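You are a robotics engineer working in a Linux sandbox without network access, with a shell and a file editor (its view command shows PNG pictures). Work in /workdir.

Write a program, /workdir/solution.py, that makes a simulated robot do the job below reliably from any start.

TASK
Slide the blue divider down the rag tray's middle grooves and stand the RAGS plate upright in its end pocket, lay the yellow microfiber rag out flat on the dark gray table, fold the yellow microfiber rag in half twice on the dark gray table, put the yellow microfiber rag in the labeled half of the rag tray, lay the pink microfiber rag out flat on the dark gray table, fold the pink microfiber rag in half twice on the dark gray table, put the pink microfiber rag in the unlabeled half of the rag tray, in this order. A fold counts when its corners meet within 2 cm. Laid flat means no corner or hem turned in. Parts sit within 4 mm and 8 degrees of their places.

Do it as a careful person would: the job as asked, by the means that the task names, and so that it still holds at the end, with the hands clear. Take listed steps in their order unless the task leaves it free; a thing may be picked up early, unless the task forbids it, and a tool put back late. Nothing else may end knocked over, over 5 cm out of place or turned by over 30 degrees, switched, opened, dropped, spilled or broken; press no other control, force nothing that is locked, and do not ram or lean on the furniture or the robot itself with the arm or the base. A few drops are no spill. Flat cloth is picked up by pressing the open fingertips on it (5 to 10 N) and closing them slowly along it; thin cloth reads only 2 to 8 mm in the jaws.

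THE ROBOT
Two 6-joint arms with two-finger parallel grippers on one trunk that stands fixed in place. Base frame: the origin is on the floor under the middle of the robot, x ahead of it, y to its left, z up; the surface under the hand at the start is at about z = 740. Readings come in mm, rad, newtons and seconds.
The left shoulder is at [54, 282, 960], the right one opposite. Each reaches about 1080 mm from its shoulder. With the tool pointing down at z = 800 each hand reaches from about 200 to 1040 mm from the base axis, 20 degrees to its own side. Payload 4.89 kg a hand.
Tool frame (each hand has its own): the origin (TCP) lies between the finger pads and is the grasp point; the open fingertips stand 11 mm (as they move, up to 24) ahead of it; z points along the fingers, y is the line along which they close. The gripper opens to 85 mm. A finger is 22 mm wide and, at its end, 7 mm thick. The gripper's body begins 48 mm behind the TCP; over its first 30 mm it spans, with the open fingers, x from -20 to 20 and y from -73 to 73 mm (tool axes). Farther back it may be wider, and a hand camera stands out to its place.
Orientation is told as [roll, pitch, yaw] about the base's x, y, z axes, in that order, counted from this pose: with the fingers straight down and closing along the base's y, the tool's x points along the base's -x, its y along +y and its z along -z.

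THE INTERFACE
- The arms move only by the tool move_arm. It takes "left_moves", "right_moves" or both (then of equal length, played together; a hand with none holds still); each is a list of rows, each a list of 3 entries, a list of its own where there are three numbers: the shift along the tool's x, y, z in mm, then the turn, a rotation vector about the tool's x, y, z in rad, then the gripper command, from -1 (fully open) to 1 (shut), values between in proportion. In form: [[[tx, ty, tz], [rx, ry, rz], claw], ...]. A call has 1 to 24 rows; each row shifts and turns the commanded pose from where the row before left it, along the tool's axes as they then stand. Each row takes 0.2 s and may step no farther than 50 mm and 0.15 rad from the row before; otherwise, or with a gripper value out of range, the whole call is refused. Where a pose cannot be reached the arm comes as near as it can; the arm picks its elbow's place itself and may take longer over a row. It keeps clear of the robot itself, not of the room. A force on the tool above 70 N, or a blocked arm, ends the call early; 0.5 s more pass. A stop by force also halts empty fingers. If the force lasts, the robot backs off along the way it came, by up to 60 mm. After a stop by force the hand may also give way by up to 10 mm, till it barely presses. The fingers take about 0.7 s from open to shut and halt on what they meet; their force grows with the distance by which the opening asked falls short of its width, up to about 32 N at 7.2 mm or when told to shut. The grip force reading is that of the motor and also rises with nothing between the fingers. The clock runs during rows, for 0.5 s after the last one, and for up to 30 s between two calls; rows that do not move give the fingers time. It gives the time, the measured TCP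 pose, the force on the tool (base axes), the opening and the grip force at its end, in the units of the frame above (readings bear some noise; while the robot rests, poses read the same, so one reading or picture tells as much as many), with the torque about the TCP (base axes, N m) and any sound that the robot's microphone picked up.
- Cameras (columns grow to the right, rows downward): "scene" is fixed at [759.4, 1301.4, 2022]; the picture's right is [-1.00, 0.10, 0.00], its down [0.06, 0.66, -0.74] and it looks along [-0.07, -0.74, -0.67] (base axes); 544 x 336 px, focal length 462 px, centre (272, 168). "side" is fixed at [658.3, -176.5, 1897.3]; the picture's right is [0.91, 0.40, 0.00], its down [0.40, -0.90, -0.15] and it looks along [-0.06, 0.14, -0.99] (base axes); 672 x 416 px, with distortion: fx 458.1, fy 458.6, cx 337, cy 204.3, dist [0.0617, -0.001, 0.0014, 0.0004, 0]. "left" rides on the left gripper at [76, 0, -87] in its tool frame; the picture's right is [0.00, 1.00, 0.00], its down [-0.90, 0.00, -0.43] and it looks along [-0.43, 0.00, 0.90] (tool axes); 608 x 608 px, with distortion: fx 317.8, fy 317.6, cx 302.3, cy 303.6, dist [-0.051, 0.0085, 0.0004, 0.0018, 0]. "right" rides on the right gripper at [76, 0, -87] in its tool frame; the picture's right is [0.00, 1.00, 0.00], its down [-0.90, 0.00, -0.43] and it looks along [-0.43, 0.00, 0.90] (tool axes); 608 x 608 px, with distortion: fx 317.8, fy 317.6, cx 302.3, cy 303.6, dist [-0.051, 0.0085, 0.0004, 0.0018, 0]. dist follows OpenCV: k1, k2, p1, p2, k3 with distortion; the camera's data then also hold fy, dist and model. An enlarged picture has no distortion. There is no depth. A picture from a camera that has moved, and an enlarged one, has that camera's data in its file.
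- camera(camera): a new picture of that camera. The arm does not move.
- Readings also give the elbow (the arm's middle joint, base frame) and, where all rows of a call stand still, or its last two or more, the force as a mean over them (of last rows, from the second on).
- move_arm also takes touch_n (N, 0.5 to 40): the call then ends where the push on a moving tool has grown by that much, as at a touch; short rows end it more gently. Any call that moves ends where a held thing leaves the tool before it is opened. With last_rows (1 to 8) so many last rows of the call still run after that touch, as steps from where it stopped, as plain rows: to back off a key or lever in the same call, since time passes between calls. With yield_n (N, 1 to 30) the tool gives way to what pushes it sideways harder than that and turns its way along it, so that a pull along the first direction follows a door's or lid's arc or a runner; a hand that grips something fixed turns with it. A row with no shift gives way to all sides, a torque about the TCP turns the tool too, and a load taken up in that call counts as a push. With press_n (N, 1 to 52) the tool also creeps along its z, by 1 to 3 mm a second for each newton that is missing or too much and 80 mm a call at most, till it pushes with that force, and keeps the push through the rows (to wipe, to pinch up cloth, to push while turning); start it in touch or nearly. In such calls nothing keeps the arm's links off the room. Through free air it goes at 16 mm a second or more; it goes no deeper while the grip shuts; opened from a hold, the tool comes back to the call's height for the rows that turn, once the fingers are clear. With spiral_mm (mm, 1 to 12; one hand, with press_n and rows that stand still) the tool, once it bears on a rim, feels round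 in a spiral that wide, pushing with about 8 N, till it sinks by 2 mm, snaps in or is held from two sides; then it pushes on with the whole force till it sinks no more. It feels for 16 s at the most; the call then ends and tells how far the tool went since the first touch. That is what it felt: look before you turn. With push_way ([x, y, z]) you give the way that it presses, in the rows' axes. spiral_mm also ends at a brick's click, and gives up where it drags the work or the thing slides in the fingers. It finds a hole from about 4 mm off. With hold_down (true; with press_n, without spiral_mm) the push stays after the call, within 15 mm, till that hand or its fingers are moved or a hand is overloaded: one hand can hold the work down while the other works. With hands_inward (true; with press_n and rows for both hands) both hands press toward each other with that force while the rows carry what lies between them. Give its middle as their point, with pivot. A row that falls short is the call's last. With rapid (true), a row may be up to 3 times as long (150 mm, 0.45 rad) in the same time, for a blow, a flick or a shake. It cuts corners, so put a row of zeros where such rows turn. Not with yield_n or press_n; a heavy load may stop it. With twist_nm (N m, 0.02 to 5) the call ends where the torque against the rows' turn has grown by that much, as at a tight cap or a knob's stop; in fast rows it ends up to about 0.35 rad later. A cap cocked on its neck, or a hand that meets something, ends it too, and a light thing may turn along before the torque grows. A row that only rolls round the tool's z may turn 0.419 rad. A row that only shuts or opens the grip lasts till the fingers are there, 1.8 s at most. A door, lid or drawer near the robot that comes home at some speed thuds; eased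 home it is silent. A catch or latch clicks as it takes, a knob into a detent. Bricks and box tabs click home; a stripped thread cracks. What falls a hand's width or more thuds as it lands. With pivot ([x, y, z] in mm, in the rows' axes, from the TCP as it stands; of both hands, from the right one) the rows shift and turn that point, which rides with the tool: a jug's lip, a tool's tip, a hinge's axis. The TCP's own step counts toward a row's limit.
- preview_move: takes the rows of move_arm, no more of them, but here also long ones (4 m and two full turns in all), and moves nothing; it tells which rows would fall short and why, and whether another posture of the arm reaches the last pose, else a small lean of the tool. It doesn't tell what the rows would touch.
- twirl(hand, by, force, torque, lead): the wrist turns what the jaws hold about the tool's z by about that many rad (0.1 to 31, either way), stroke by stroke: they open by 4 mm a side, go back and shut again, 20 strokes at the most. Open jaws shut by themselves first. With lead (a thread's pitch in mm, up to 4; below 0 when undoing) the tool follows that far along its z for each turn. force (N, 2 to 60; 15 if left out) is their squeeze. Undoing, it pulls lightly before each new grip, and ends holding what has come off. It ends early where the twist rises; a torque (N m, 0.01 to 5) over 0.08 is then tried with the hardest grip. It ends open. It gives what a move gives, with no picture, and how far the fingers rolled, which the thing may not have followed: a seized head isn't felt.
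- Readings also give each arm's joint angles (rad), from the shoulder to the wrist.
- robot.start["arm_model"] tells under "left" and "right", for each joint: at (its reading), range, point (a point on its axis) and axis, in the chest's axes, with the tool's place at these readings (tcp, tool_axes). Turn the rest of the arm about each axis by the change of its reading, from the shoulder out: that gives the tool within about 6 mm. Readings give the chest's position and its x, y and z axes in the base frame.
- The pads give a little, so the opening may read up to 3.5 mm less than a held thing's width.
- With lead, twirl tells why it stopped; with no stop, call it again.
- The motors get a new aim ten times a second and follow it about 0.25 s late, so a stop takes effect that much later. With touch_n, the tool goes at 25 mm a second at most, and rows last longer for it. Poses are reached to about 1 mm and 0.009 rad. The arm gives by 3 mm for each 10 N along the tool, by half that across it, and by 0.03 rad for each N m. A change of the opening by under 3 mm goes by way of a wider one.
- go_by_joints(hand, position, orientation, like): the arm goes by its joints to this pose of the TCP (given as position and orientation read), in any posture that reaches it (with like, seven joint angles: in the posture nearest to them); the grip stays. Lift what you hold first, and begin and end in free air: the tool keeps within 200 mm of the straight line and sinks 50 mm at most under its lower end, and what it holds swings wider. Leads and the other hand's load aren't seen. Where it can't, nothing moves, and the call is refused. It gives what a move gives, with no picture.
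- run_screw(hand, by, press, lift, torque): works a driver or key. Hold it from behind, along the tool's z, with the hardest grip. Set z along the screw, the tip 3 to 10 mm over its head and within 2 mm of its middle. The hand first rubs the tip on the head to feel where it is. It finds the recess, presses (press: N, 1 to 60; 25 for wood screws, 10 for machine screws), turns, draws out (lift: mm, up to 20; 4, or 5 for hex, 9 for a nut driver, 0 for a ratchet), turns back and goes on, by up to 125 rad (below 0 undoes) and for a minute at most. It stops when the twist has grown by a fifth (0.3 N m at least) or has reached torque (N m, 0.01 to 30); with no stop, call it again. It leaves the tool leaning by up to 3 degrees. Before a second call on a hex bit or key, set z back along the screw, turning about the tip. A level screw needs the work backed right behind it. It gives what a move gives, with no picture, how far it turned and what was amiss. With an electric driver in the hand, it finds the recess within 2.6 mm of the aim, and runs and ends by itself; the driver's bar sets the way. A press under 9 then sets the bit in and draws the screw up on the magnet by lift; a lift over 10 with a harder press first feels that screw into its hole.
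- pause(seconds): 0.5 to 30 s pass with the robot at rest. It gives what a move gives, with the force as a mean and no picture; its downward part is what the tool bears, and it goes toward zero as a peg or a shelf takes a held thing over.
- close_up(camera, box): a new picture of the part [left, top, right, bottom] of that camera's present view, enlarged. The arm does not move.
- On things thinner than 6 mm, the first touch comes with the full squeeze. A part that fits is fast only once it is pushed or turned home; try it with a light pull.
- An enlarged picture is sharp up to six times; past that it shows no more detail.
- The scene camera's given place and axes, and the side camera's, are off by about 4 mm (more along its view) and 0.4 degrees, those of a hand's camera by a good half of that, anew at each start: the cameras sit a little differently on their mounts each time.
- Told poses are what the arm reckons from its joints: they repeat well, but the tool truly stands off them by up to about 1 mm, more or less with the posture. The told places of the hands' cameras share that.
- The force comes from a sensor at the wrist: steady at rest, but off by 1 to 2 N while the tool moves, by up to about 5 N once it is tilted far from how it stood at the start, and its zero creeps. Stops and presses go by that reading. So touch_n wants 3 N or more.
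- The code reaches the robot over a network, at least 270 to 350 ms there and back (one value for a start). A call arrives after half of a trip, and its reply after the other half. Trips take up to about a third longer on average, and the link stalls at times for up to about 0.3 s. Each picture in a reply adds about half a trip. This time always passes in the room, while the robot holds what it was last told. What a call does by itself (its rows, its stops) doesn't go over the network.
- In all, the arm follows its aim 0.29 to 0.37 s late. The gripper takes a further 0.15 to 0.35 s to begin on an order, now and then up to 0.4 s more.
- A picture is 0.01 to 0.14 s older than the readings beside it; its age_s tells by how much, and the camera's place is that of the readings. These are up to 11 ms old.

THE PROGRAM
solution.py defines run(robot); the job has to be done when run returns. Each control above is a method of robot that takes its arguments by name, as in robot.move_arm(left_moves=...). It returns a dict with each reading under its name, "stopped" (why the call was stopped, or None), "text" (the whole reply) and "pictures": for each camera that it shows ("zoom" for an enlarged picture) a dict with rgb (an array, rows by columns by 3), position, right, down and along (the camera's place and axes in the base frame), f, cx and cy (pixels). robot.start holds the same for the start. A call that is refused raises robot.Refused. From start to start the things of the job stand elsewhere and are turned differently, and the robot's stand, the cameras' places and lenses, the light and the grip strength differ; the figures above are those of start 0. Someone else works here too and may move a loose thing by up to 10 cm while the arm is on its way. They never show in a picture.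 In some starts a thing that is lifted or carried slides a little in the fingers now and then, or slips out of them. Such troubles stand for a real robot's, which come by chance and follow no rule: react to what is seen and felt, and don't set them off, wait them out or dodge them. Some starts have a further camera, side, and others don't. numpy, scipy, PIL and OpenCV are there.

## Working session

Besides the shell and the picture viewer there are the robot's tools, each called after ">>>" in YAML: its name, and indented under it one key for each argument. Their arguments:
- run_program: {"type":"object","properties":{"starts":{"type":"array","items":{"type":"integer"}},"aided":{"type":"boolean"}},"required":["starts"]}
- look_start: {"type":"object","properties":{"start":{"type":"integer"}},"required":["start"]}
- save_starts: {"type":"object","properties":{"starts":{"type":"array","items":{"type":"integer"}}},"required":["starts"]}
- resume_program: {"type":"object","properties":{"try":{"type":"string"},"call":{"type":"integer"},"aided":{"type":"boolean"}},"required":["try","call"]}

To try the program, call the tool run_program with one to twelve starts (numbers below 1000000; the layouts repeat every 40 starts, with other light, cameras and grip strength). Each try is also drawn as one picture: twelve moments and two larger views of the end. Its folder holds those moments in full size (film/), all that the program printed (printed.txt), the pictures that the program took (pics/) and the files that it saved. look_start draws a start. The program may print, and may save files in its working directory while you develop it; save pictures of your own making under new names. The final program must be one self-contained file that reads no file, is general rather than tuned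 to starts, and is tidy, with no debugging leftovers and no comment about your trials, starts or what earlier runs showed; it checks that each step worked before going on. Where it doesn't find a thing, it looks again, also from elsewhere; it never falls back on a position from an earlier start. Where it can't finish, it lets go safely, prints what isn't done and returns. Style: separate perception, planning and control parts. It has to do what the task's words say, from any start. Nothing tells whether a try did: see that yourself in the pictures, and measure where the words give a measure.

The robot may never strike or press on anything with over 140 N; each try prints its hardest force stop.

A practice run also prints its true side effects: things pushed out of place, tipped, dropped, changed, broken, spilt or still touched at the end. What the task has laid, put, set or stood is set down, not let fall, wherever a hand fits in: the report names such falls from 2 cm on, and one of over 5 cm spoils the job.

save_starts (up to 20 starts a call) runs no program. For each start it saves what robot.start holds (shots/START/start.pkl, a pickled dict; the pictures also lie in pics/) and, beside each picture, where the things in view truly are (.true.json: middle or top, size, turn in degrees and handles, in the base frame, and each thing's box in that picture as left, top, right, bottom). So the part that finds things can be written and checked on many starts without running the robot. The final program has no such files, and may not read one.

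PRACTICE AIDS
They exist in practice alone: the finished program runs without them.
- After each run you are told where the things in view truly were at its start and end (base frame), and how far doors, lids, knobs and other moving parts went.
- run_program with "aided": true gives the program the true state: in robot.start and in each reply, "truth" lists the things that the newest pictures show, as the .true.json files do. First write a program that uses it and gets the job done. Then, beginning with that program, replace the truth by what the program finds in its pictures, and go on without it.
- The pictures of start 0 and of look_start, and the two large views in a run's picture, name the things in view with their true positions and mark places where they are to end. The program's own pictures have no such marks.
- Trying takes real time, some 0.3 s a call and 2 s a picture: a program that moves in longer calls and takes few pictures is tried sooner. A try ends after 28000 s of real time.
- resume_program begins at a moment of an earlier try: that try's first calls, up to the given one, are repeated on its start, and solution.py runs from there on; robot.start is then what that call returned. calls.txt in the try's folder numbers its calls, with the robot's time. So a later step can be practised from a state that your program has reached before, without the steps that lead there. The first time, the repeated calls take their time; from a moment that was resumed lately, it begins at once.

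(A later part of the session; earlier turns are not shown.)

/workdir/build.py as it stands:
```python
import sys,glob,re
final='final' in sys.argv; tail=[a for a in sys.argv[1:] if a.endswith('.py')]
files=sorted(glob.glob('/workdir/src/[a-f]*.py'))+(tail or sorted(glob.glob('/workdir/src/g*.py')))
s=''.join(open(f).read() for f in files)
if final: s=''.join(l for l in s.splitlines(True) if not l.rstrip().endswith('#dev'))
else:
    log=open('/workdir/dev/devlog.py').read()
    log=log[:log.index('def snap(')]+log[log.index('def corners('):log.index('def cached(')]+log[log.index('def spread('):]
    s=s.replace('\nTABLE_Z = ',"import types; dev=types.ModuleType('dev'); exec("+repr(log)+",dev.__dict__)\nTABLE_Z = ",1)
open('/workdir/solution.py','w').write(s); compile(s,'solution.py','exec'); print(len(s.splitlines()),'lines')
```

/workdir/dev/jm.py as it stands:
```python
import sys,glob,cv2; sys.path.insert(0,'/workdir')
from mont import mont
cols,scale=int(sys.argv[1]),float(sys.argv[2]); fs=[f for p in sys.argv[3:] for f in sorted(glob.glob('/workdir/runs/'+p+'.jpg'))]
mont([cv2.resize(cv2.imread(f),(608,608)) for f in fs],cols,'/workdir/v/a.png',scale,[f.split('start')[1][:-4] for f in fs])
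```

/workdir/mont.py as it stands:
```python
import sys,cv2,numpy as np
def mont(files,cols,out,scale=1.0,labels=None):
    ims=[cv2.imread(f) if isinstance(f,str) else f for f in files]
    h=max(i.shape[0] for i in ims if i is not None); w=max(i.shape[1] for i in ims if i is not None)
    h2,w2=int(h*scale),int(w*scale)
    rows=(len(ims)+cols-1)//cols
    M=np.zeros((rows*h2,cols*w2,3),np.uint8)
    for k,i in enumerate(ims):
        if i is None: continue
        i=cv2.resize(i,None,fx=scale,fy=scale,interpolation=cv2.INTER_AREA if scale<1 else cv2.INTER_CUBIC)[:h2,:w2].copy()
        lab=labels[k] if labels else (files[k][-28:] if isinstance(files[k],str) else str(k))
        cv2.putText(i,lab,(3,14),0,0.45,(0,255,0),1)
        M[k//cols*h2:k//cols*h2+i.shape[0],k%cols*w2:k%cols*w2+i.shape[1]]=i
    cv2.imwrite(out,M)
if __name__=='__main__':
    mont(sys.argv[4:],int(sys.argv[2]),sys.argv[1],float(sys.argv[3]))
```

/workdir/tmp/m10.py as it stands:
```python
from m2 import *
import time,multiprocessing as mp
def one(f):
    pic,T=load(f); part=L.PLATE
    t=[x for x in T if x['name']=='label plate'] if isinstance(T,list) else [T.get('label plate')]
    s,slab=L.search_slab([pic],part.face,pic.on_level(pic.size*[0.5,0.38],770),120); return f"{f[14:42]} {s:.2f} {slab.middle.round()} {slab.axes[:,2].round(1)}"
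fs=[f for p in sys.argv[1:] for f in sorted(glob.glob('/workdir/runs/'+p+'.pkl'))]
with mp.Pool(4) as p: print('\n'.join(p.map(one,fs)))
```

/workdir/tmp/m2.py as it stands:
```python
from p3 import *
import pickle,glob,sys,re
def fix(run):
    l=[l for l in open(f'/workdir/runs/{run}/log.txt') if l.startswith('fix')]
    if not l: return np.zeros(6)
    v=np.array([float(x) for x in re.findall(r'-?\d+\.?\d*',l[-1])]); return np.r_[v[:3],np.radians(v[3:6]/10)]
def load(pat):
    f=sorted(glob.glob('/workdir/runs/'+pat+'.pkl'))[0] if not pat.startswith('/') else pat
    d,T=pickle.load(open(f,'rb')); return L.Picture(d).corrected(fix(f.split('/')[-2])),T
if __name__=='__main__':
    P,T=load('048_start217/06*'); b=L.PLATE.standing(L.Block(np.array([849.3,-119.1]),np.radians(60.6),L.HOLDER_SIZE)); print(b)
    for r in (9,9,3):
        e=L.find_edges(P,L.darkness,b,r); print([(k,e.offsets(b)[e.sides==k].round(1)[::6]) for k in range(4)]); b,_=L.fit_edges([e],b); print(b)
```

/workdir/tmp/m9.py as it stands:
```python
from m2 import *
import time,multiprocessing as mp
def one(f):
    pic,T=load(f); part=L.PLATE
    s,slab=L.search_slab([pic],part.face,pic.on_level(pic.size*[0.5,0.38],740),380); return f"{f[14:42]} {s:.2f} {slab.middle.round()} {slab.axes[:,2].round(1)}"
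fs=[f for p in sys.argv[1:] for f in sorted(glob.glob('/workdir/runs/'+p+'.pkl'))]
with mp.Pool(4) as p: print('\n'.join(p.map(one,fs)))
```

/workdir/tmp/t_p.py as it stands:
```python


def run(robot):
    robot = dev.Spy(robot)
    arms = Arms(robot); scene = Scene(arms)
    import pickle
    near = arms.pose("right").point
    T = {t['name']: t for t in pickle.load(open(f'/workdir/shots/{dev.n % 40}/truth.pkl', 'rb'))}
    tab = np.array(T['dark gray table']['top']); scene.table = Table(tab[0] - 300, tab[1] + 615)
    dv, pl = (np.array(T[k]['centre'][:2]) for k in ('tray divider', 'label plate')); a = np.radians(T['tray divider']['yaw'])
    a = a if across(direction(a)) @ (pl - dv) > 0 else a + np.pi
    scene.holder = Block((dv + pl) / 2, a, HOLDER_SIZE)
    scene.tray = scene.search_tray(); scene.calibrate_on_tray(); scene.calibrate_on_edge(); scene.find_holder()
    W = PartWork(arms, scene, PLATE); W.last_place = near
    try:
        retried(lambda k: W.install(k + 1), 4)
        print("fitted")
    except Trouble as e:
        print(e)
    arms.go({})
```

```bash
cd /workdir/tmp; OMP_NUM_THREADS=1 python3 m10.py '052_start243/*close_plate' '052_start243/2[678]*'; grep -n slab ../runs/052_start243/log.txt; cd ..; python3 dev/jm.py 3 0.7 '052_start243/29_*' '052_start243/28_*' '052_start243/21_*'
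```

```text
052_start243/13_close_plate. 0.97 [ 825. -176.  759.] [0.2 0.3 0.9]
052_start243/17_close_plate. 0.96 [712. -84. 747.] [-0.1  0.1  1. ]
052_start243/21_close_plate. 0.96 [732. -87. 746.] [-0.   0.1  1. ]
052_start243/29_close_plate. 0.95 [ 887. -427.  773.] [-0.  1.  0.]
052_start243/26_search_plate 0.63 [ 951. -376.  826.] [-0.5  0.6  0.7]
052_start243/27_search_plate 0.62 [ 756. -315.  836.] [-1.   0.1  0.1]
052_start243/28_search_plate 0.64 [ 2225.  -506. -2523.] [0.5 0.1 0.9]
70:slab 0.95 [ 825.  -176.7  765.7] [-1.4  0.5  9.9]
74:slab 0.96 [ 825.  -175.8  758.6] [2.3 2.2 9.5]
94:slab 0.62 [ 965.  -421.   765.4] [-1.8  2.1  9.6]
97:slab 0.86 [709.5 -97.2 768.4] [-0.7 -0.1 10. ]
101:slab 0.96 [710.6 -84.  743.3] [-0.   0.3 10. ]
120:slab 0.62 [ 948.9 -425.1  808. ] [-2.6  3.8  8.9]
123:slab 0.86 [ 728.2 -100.7  769.9] [-0.7 -0.4 10. ]
127:slab 0.96 [730.6 -87.1 743.4] [ 0.1  0.1 10. ]
162:slab 0.63 [ 950.5 -376.2  826.1] [-5.1  5.5  6.5]
165:slab 0.66 [810.4 -33.9 737.8] [0.7 1.7 9.8]
168:slab 0.85 [ 882.6 -423.5  777.3] [ 0.1 10.   0.7]
171:slab 0.95 [ 886.5 -427.   772.7] [-0.2 10.   0.5]
```

View /workdir/v/a.png

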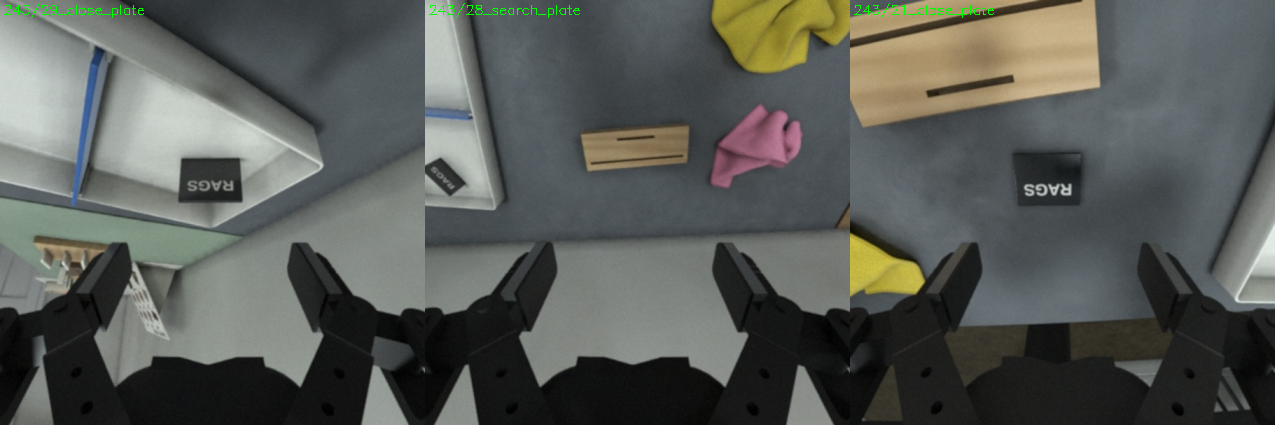

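```bash
cd /workdir/tmp; OMP_NUM_THREADS=1 python3 m9.py '052_start243/*search_plate' '05[0-3]_start*/*search_plate' | sort | uniq; grep -H 'slab' ../runs/05[0-3]_start*/log.txt | cut -c8-90 | head -70
```

```text
Still running in the background as job /tmp/bash_jobs.1000/9bfb0c4c0af9 (pid 17263).
```

```bash
cd /workdir; ls runs/05[0-3]_start*/*search_plate.pkl | wc -l; top -b -n1 | head -15; cat /tmp/bash_jobs.1000/9bfb0c4c0af9/stdout | head; nproc
```

```text
232
top - 12:53:20 up 17:01,  0 users,  load average: 8.13, 7.11, 4.16
Tasks: 89 total, 5 running, 84 sleep, 0 d-sleep, 0 stopped, 0 zombie
%Cpu(s): 95.5 us,  4.5 sy,  0.0 ni,  0.0 id,  0.0 wa,  0.0 hi,  0.0 si,  0.0 st 
MiB Mem :   3984.7 total,   2995.3 free,    543.0 used,    719.0 buff/cache     
MiB Swap:      0.0 total,      0.0 free,      0.0 used.   3441.8 avail Mem 

  PID USER      PR  NI    VIRT    RES    SHR S  %CPU  %MEM     TIME+ COMMAND
17269 agent     20   0  473604  87536  23944 R  53.2   2.1   4:35.28 python3.13
17268 agent     20   0  483816  97752  23944 R  48.3   2.4   4:38.05 python3.13
17270 agent     20   0  464508  78444  23944 R  48.3   1.9   4:34.71 python3.13
17271 agent     20   0  464992  78928  23944 R  48.3   1.9   4:45.82 python3.13
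17298 agent     20   0    8484   5580   3324 R   4.8   0.1   0:00.01 top
    1 root      10 -10   68292  15552  10132 S   0.0   0.4   4:48.58 process_a+
    2 root      20   0       0      0      0 S   0.0   0.0   0:00.02 kthreadd
    3 root      20   0       0      0      0 S   0.0   0.0   0:00.00 pool_work+
2
```

```bash
kill -- -$(cat /tmp/bash_jobs.1000/9bfb0c4c0af9/pid); cd /workdir/tmp; time OMP_NUM_THREADS=1 python3 m9.py '052_start243/*search_plate'; cd ..; : > tmp/results.txt; python3 build.py tmp/t_p.py
```

```text
052_start243/12_search_plate 0.95 [ 825. -177.  766.] [-0.1  0.1  1. ]
052_start243/15_search_plate 0.62 [ 966. -421.  762.] [-0.2  0.2  1. ]
052_start243/16_search_plate 0.86 [710. -97. 768.] [-0.1 -0.   1. ]
052_start243/19_search_plate 0.62 [ 949. -425.  808.] [-0.3  0.4  0.9]
052_start243/20_search_plate 0.86 [ 728. -101.  770.] [-0.1 -0.   1. ]
052_start243/26_search_plate 0.63 [ 951. -376.  825.] [-0.5  0.6  0.7]
052_start243/27_search_plate 0.76 [ 887. -428.  767.] [-0.1  1.   0.1]
052_start243/28_search_plate 0.85 [ 883. -424.  777.] [0.  1.  0.1]
2416 lines
real	0m28.628s
user	0m40.375s
sys	0m12.252s
```

>>> resume_program:
  try: "051_start219"
  call: 43

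```text
start 219: the program ran to its end; ended at 375 s after 134 calls; force stops 0; side effects: none; picture: runs/062_start219/film.png
truly, at the start (base frame, mm): rag tray middle [677.0, -337.0, 765.0], turned -62.0 degrees; tray divider middle [796.0, 2.0, 775.0], turned -77.0 degrees; label plate middle [753.0, -7.0, 775.0], turned -77.0 degrees; yellow microfiber rag middle [541.0, 208.0, 758.0], its own corners [[501.0, 294.0, 741.0], [489.0, 183.0, 741.0], [553.0, 127.0, 754.0], [575.0, 282.0, 741.0]], 30% lying open; dark gray table top [700.0, -55.0, 740.0], turned -90.0 degrees; labeled half of the rag tray top [596.0, -380.0, 743.0], turned -62.0 degrees; pink microfiber rag middle [802.0, 241.0, 757.0], its own corners [[865.0, 349.0, 741.0], [816.0, 267.0, 741.0], [868.0, 129.0, 775.0], [673.0, 261.0, 742.0]], 34% lying open; unlabeled half of the rag tray top [765.0, -289.0, 743.0], turned -62.0 degrees; divider holder middle [774.0, -3.0, 754.0], turned -77.0 degrees
truly, at the end (base frame, mm): rag tray middle [677.0, -336.0, 765.0], turned -62.0 degrees; tray divider middle [681.0, -334.0, 773.0], turned -62.0 degrees; label plate middle [509.0, -426.0, 781.0], turned -62.0 degrees; yellow microfiber rag middle [541.0, 208.0, 758.0], its own corners [[501.0, 294.0, 741.0], [489.0, 183.0, 741.0], [553.0, 127.0, 754.0], [575.0, 282.0, 741.0]], 30% lying open; dark gray table top [700.0, -55.0, 740.0], turned -90.0 degrees; labeled half of the rag tray top [596.0, -379.0, 743.0], turned -62.0 degrees; pink microfiber rag middle [802.0, 241.0, 757.0], its own corners [[865.0, 349.0, 741.0], [816.0, 267.0, 741.0], [868.0, 129.0, 775.0], [673.0, 261.0, 742.0]], 34% lying open; unlabeled half of the rag tray top [766.0, -289.0, 743.0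], turned -62.0 degrees
fitted
```

>>> resume_program:
  try: "052_start255"
  call: 53

```text
start 255: the program ran to its end; ended at 250 s after 62 calls; force stops 0; side effects: none; picture: runs/063_start255/film.png
truly, at the start (base frame, mm): rag tray middle [685.0, -339.0, 765.0], turned 180.0 degrees; tray divider middle [885.0, -17.0, 775.0], turned -74.0 degrees; label plate middle [842.0, -29.0, 775.0], turned -74.0 degrees; yellow microfiber rag middle [572.0, 375.0, 762.0], its own corners [[586.0, 456.0, 741.0], [540.0, 364.0, 751.0], [532.0, 226.0, 741.0], [636.0, 435.0, 741.0]], 29% lying open; dark gray table top [750.0, -5.0, 740.0], turned -90.0 degrees; labeled half of the rag tray top [685.0, -248.0, 743.0], turned 180.0 degrees; pink microfiber rag middle [753.0, 342.0, 762.0], its own corners [[741.0, 448.0, 741.0], [745.0, 347.0, 741.0], [874.0, 303.0, 744.0], [683.0, 307.0, 741.0]], 24% lying open; unlabeled half of the rag tray top [684.0, -440.0, 743.0], turned 180.0 degrees
truly, at the end (base frame, mm): rag tray middle [684.0, -340.0, 765.0], turned 180.0 degrees; tray divider middle [684.0, -345.0, 773.0], turned 0.0 degrees; label plate middle [685.0, -150.0, 781.0], turned 0.0 degrees; yellow microfiber rag middle [572.0, 375.0, 762.0], its own corners [[586.0, 456.0, 741.0], [540.0, 364.0, 751.0], [532.0, 226.0, 741.0], [636.0, 435.0, 741.0]], 29% lying open; dark gray table top [750.0, -5.0, 740.0], turned -90.0 degrees; labeled half of the rag tray top [685.0, -248.0, 743.0], turned 180.0 degrees; pink microfiber rag middle [753.0, 342.0, 762.0], its own corners [[741.0, 448.0, 741.0], [745.0, 347.0, 741.0], [874.0, 303.0, 744.0], [683.0, 307.0, 741.0]], 24% lying open; unlabeled half of the rag tray top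 [684.0, -440.0, 743.0], turned 180.0 degrees
fitted
```

```bash
cd /workdir; python3 build.py; python3 dev/lint.py; : > tmp/results.txt; cat src/f1_cloth_ctl.py
```

```text
2434 lines
undefined {}
unused ['pixel']
attrs set()


# ---------------------------------------------------------------- control: cloth

class ClothWork:
    """The hands' work on one rag.

    `layers` is how it was last seen to lie (0: anyhow), `way` is where its end or corner faces that is to be taken
    next, and `loose` is the hand on whose side the corners of that end lie open."""

    def __init__(self, arms, scene, colour):
        self.arms, self.scene, self.colour = arms, scene, colour
        self.middle = box_middle(scene.find_rag(colour))
        self.layers, self.way, self.loose = 0, -AHEAD, None

    def view(self):
        """Looks at the rag from right above, wherever it has got to."""
        for _ in range(3):
            over = self.middle
            self.arms.go({"left": viewpoint("left", at_height(over + [5, 0], TABLE_Z), 305)})
            wide = self.arms.look("left")
            outline = rag_outline(wide, self.colour, over, 400, 2.0)
            self.middle = box_middle(self.scene.find_rag(self.colour) if outline is None else outline)
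            if outline is not None and norm(self.middle - over) < 75:
                break
        else:
            raise Trouble(f"the {self.colour} rag can't be seen from above")
        margin = outline + 22 * unit(outline - self.middle)
        view = RagView(self.arms.look("left", wide.box_round(at_height(margin, TABLE_Z))), self.colour, self.middle)
        dev.keep(dev.caller() + '_' + self.colour[0].upper(), self.colour)  #dev
        return view

    def holds(self, hands):
        return all(self.arms.width(h) > 0.8 for h in hands)

    def check_hold(self, hands):
        if not self.holds(hands):
            raise Trouble("the fingers hold nothing")

    def slide(self, start, goal, swing, line, pivot=None):
        """Shifts and turns the rag with open fingertips pressed on it. Wide turns are made well within the table."""
        if pivot is None:
            pivot = self.scene.spot if abs(swing) > 0.35 else start
        path = upright_slide("left", (start, pivot, goal), swing, line)
        if path is None:
            raise Trouble("the rag is out of reach")
        self.arms.rub({"left": path})
        self.middle = goal + turned(self.middle - start, swing)

    def park(self, _attempt):
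        """Slides the rag to the back of the table, unless it leaves room to work on the other where it is."""
        table = self.scene.table
        for _ in range(2):
            view = self.view()
            outline = view.outline - view.centroid
            if view.outline[:, 0].min() > table.front + 350:
                return
            swing = min(np.linspace(-1.2, 1.2, 9), key=lambda a: max(np.ptp(turned(outline, a)[:, 0]), 215) + 10 * abs(a))
            goal = np.array([table.back - 15 - turned(outline, swing)[:, 0].max(),
                             max(view.centroid[1], self.scene.holder.outline[:, 1].max() + 150)])
            self.slide(view.centroid, goal, swing, LEFT, view.centroid)

    def part_from(self, other):
        """Makes sure that the rag doesn't touch the other one, which it would tow along. That one is kept down."""
        arms, scene = self.arms, self.scene
        for pulls_left in (2, 1, 0):
            picture = arms.look_from("left", viewpoint("left", at_height((self.middle + other.middle) / 2, TABLE_Z), 400))
            drawn, held = (rag_outline(picture, rag.colour, scene.table.middle, scene.table.half, 2.0) for rag in (self, other))
            if drawn is None or held is None:
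                return
            contact, gap = closest_approach(held, drawn)
            dev.keep('both'); dev.result('gap', round(gap))  #dev
            if gap > 10:
                return
            paths = pulls_left and plan_parting(held, drawn, contact, scene.table, scene.blocks)
            if paths:
                arms.rub(paths, 60, 5)
            elif pulls_left:
                self.slide(drawn.mean(0), scene.spot, 0.0, LEFT)
        raise Trouble("the rags are caught in each other and don't come apart with a light pull")

    def to_edge(self, view, locate, target):
        """Moves the rag till the end that is to be taken next juts out over the table's edge, round the target.

        locate(view, way) tells the way in which that end truly faces, and its corners. The last stretch is a pull at
        that end, which keeps the cloth smooth. Returns the last view."""
        for _ in range(6):
            way, ends = locate(view, self.way)
            middle, swing = ends.mean(0), wrap(np.pi - heading(way))
            wide = norm(ends[0] - ends[-1]) > 200
            dev.note('to_edge', (ends - target).ravel(), round(swing, 2))  #dev
            aligned = abs(swing) < 0.2 and abs(middle[1] - target[1]) < 25 and middle[0] > target[0] - 6
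            if aligned and (ends[:, 0].max() if wide else middle[0]) < target[0] + 6:
                return view
            draw = aligned and wide and plan_draw(
                {h: (end + EDGE_OFFSET * [1, -SIDE[h]], [target[0], end[1]] + EDGE_OFFSET * [1, -SIDE[h]], 0.0)
                 for h, end in zip(HANDS, ends[::-1])}, self.scene.blocks)
            if draw:
                self.arms.rub(draw, 80)
            elif aligned:
                start = middle - way * 70
                self.slide(start, start + AHEAD * (target[0] - middle[0]), swing / 2, across(way))
            else:
                goal = target + AHEAD * STAGE + turned(view.centroid - middle, swing)
                self.slide(view.centroid, goal, swing, across(way) if wide else way)
            self.way = -AHEAD
            view = self.view()
        raise Trouble("the rag does not come to the table's edge")

    def side_to_edge(self, view, target):
        """Slides the side that is to be taken next out over the table's edge. Returns its corners and the far ones."""
        lengths = side_lengths(view.frame(self.way))[[0, 2], None]

        def locate(seen, way):
            frame = seen.frame(way)
            ways = unit(frame[[0, 3]] - frame[[1, 2]])
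            return unit(ways.sum(0)), frame[[1, 2]] + ways * lengths

        view = self.to_edge(view, locate, target)
        return locate(view, -AHEAD)[1], view.frame()[[1, 2]]

    def plan(self, grips, then):
        clamps = plan_clamps(grips, self.scene.blocks, then)
        if clamps is None:
            raise Trouble("the rag's end is out of reach")
        dev.note('clamps', *[np.round([*c.tips, *c[1:]], 2).tolist() for c in clamps.values()])  #dev
        return clamps

    def clamp(self, clamps, layers, still=()):
        """Shuts the fingers on the cloth at the table's edge. If a hand gets none, all come away open again."""
        paths = each(clamps, lambda c: c.path(layers))
        self.arms.go(each(paths, lambda p: p[0]), still)
        if not self.arms.move(each(paths, lambda p: p[1:]), speed=150) and self.holds(clamps):
            return True
        self.arms.move(each(paths, lambda p: p[5::-1]), speed=150)
        return False

    def clamp_in_turn(self, clamps):
        """With both fingertips on the rag, clamps it so that one hand always keeps it from sliding off the table.

        If a hand gets no cloth, the other takes the rag back onto the table and lets go."""
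        arms = self.arms
        pin = arms.aim("right")
        arms.move({"right": [pin.but(rows=2)]}, press_n=6, hold_down=True)
        arms.rise(["left"], 50)
        if not self.clamp({"left": clamps["left"]}, 1, still=["right"]):
            inward = unit(self.scene.spot - pin.point[:2])
            arms.move({"right": [pin.but(point=pin.point + at_height(inward * 110, 0))]}, 50, press_n=5)
            arms.rise(["right"], 70)
            return False
        arms.rise(["right"], 50)
        if not self.clamp({"right": clamps["right"]}, 1, still=["left"]):
            arms.go({}, still=["left"])
            clamp = clamps["left"]
            arms.move({"left": [clamp.pose(clamp.tips + AHEAD * 80, 110, clamp.slant / 2),
                                *clamp.turn_over(clamp.tips + AHEAD * 250, 0)]}, speed=150)
            return False
        return True

    def stretch(self):
        """Draws the hands apart till the hanging rag is taut. Returns each hand's y, eased off a little."""
        arms, y = self.arms, self.scene.spot[1]
        arms.move({h: [pose.but(point=pose.point + [0, y + SIDE[h] * 150 - pose.tips[1], 0], rows=12)]
                   for h, pose in arms.aims().items()}, touch_n=4)
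        dev.note('span', round(arms.pose("left").tips[1] - arms.pose("right").tips[1]))  #dev
        return {h: arms.pose(h).tips[1] - SIDE[h] * 4 for h in HANDS}

    def spread(self, draw, corners, overhang, inset):
        """Draws two corners out over the table's edge, clamps them, lets the rag hang and draws it onto the table."""
        arms, front = self.arms, self.scene.table.front
        grips = {h: (np.array([front + 3, y - SIDE[h] * inset]), overhang + 3) for h, y in corners.items()}
        clamps = self.plan(grips, lambda hand, clamp: spread_paths(hand, clamp, front, clamp.tips[1]))
        arms.drag(draw, 100)
        if not self.clamp_in_turn(clamps):
            return
        arms.must({h: spread_paths(h, c, front, c.tips[1] - SIDE[h] * 8)[0] for h, c in clamps.items()})
        paths = {h: spread_paths(h, clamps[h], front, y) for h, y in self.stretch().items()}
        arms.must(each(paths, lambda p: p[1]), speed=180)
        arms.move(each(paths, lambda p: p[2]), speed=150)

    def brush(self, view):
        """Turns back the corner of which most is missing. False if no hand gets there."""
        frame = view.frame()
        missing = view.missing(frame)
        corner = frame[np.argmax(missing)]
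        plan = plan_brush(corner, unit(frame.mean(0) - corner), 2 * missing.max() + 28, self.scene.blocks)
        if plan:
            hand, path = plan
            self.arms.go({hand: path[0]})
            self.arms.must({hand: path[1:]}, speed=80)
        return plan is not None

    def lay_flat(self, attempt):
        """Turns the rag's best side to the robot, draws it straight and spreads the rag from it, till it is flat.

        Near corners that curl up would end on the outside of the folded rag: one more spread turns them over."""
        scene, front, y = self.scene, self.scene.table.front, self.scene.spot[1]
        brushes = draws = spreads = due = 0
        for step in range(24):
            view = self.view()
            if view.is_flat() and spreads >= due:
                dev.flat(self)  #dev
                if due or max(self.corner_rises(view).values(), default=0) < 9:
                    self.layers, self.way, self.loose = 1, -AHEAD, None
                    return view
                brushes, due = 0, spreads + 1
            if view.outline[:, 0].min() < front:
                start = np.maximum(view.centroid, [front + 60, -np.inf])
                self.slide(start, start + AHEAD * (front + 50 - view.outline[:, 0].min()), 0.0, LEFT)
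                continue
            if attempt and not step:
                self.slide(view.centroid, scene.spot, 0.3, LEFT)
                continue
            if brushes and view.is_square() and self.brush(view):
                brushes -= 1
                continue
            doubled = spreads and view.area < 0.6 * RAG_SIDE ** 2
            overhang, inset = (11.0, 13.0) if doubled else (OVERHANG, GRIP_INSET)
            side = best_side(view, -AHEAD, 0.8 if step and draws < 2 else 0.3)
            swing, middle = wrap(np.pi - heading(side.outward)), side.first.point + side.chord / 2
            straight = side.bulge < 25 and side.belly < 14 and norm(side.chord) > 255
            ready = (straight or draws >= 2) and abs(swing) < 0.35 and norm(middle - [front + 45, y]) < 100
            moves = (straightening(side, front - overhang, y, EDGE_OFFSET) if ready
                     else straightening(side, front + 20 + side.belly / 2, y, CORNER_OFFSET))
            paths = abs(swing) < 0.7 and plan_draw(moves, scene.blocks)
            dev.note('draw', round(side.trust, 2), len(side.points), side.chord, round(side.bulge), round(side.belly), round(swing, 2), ready, bool(paths), doubled)  #dev
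            if not paths:
                start = view.centroid + 0.35 * (side.points[len(side.points) // 2] - view.centroid)
                self.slide(start, scene.spot + [40, 0], swing, unit(side.chord))
                draws = 0
                continue
            self.middle, draws = np.array([front + 160, y]), draws + 1
            if ready:
                self.spread(paths, {h: goal[1] + SIDE[h] * EDGE_OFFSET[1] for h, (_, goal, _) in moves.items()}, overhang, inset)
                brushes, draws, spreads = 2, 0, spreads + 1
            else:
                self.arms.rub(paths, 100)
        raise Trouble("the rag does not come to lie flat")

    def free_corner(self, hand, expected):
        """The corner of the rag's free end on this hand's side, as its camera sees it while the rag is doubled back."""
        view = RagView(self.arms.look(hand), self.colour, expected + [25, -SIDE[hand] * 20], (55, 90))
        dev.keep('free_' + self.colour[0].upper(), self.colour)  #dev
        return view.frame()[0 if hand == "right" else 3]

    def fold(self, view, attempt):
        """Folds the end that is to be taken next onto the other end. Returns the view after it."""
        arms, front, layers = self.arms, self.scene.table.front, self.layers
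        near, far = self.side_to_edge(view, np.array([front - FOLD_OVERHANG - 3 * attempt, self.scene.fold_y[layers]]))
        insets = fold_insets(self.loose)
        clamps = self.plan(fold_grips(near, far, front, insets), lambda hand, clamp: fold_paths(clamp, front, layers))
        if not self.clamp(clamps, layers):
            raise Trouble("the fingers miss the rag's end")
        self.layers = 0
        paths = each(clamps, lambda c: fold_paths(c, front, layers))
        arms.must(each(paths, lambda p: p[0]))
        arms.must(each(paths, lambda p: p[1]), speed=160)
        self.check_hold(clamps)
        corners = {h: self.free_corner(h, free_end(c, front) + LEFT * SIDE[h] * insets[h]) for h, c in clamps.items()}
        dev.result('free', *[corners[h] - free_end(c, front) - LEFT * SIDE[h] * insets[h] for h, c in clamps.items()])  #dev
        ends = fold_ends(clamps, corners, self.loose)
        paths = {h: fold_paths(c, front, layers, ends[h]) for h, c in clamps.items()}
        arms.must(each(paths, lambda p: p[2]), speed=100)
        arms.move(each(paths, lambda p: p[3]), speed=150)
        self.middle = (corners["left"] + corners["right"]) / 2 + AHEAD * RAG_SIDE / 4
        view = self.view()
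        dev.folded(self, layers)  #dev
        if not view.is_folded(2 * layers):
            raise Trouble("the rag's corners don't meet")
        self.layers = 2 * layers
        if layers == 1:
            self.choose_end(view)
        else:
            self.way = unit(LEFT * SIDE[self.loose] - AHEAD)
        return view

    def corner_rises(self, view):
        """How far the rag's near corners stand up. Each hand looks across the rag at the one on the other side."""
        frame, rises = view.frame(), {}
        for hand, corner, far in (("left", frame[0], frame[1]), ("right", frame[3], frame[2])):
            along = unit(far - corner)
            outward = -SIDE[hand] * across(along)
            pose = slanting_view(hand, at_height(corner + along * 35, TABLE_Z), outward)
            if followable(hand, [pose], self.scene.blocks):
                rises[hand] = corner_rise(self.arms.look_from(hand, pose), self.colour, corner, along, outward)
                dev.keep('rise_' + self.colour[0].upper(), self.colour)  #dev
        dev.result('rise', *[round(float(r), 1) for r in rises.values()])  #dev
        return rises

    def choose_end(self, view):
        """Of the rag folded once, takes the end whose corners lie flatter: they come out on top."""
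        rises = self.corner_rises(view)
        self.loose = min(HANDS, key=lambda hand: rises.get(hand, 5.0))
        self.way = -LEFT * SIDE[self.loose]

    def stow(self, view, labeled, attempt):
        """Takes the folded rag by its loose corners and lays it in this half of the tray."""
        arms, scene, front = self.arms, self.scene, self.scene.table.front

        def diagonal(seen, way):
            near, _, far, _ = seen.frame(turned(way, -np.pi / 4))
            return far, near - far

        length = norm(diagonal(view, self.way)[1])

        def locate(seen, way):
            far, along = diagonal(seen, way)
            return unit(along), (far + unit(along) * length)[None]

        view = self.to_edge(view, locate, np.array([front - 31 - 3 * attempt, min(scene.spot[1], 100)]))
        way, (corner,) = locate(view, -AHEAD)
        bite = (front + 3 - corner[0]) / -way[0]
        clamp = self.plan({"right": (corner + AHEAD * bite, bite)}, lambda hand, c: [hoist_path(c, length)])["right"]
        if not self.clamp({"right": clamp}, 4):
            raise Trouble("the fingers miss the rag's corner")
        self.layers = 0
        arms.must({"right": hoist_path(clamp, length)}, speed=150)
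        arms.loaded.add("right")
        lay, leave = plan_stowing(clamp, scene.find_tray(), scene.half_middle(labeled), length)
        dev.keep('hanging')  #dev
        arms.go({"right": lay[0]})
        self.check_hold(["right"])
        arms.must({"right": lay[1:]}, speed=100)
        arms.loaded.clear()
        arms.move({"right": leave})

    def check_stowed(self, labeled):
        arms, tray, middle = self.arms, self.scene.tray, self.scene.half_middle(labeled)
        picture = arms.look_from("right", overhead("right", at_height(middle, TABLE_Z), 240, crosswise(tray)))
        view = RagView(picture, self.colour, middle, 200)
        reach = abs(turned(view.outline - middle, -tray.angle)).max()
        dev.keep('tray_' + self.colour[0].upper(), self.colour); dev.stowed(self, reach, turned(view.centroid - middle, -tray.angle))  #dev
        if reach > 102 or not view.is_folded(4, 18):
            raise Trouble("the rag doesn't lie folded in its half of the tray")

    def set_down(self):
        """Lays on the table what cloth the hands may still hold."""
        arms, (x, y) = self.arms, self.scene.spot
        arms.loaded.clear()
        held = {h: pose for h, pose in arms.aims().items() if pose.opening < 1 and self.holds([h])}
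        if held:
            y -= np.mean([pose.tips[1] for pose in held.values()])
            paths = {h: [held_at(h, xy, height, pose.yaw) for xy, height in (
                (pose.tips[:2], 310), ([x - 60, pose.tips[1] + y], 310), ([x + 60, pose.tips[1] + y], 15))]
                for h, pose in held.items()}
            for _ in range(2):
                if not arms.move(paths, speed=150):
                    break
            arms.move({h: [arms.aim(h).but(opening=30, rows=3)] for h in held})
            arms.rise(held, 80)

    def put_away(self, labeled):
        """Flattens, folds and stows the rag. After trouble it goes on from the way in which the rag then lies."""
        def go_on(attempt):
            try:
                view = self.view() if self.layers > 1 else None
                if view is None or not view.is_folded(self.layers):
                    view = self.lay_flat(attempt)
                while self.layers < 4:
                    view = self.fold(view, attempt % 3)
                self.stow(view, labeled, attempt % 3)
            finally:
                self.set_down()

        retried(go_on, 4)
        self.check_stowed(labeled)
```

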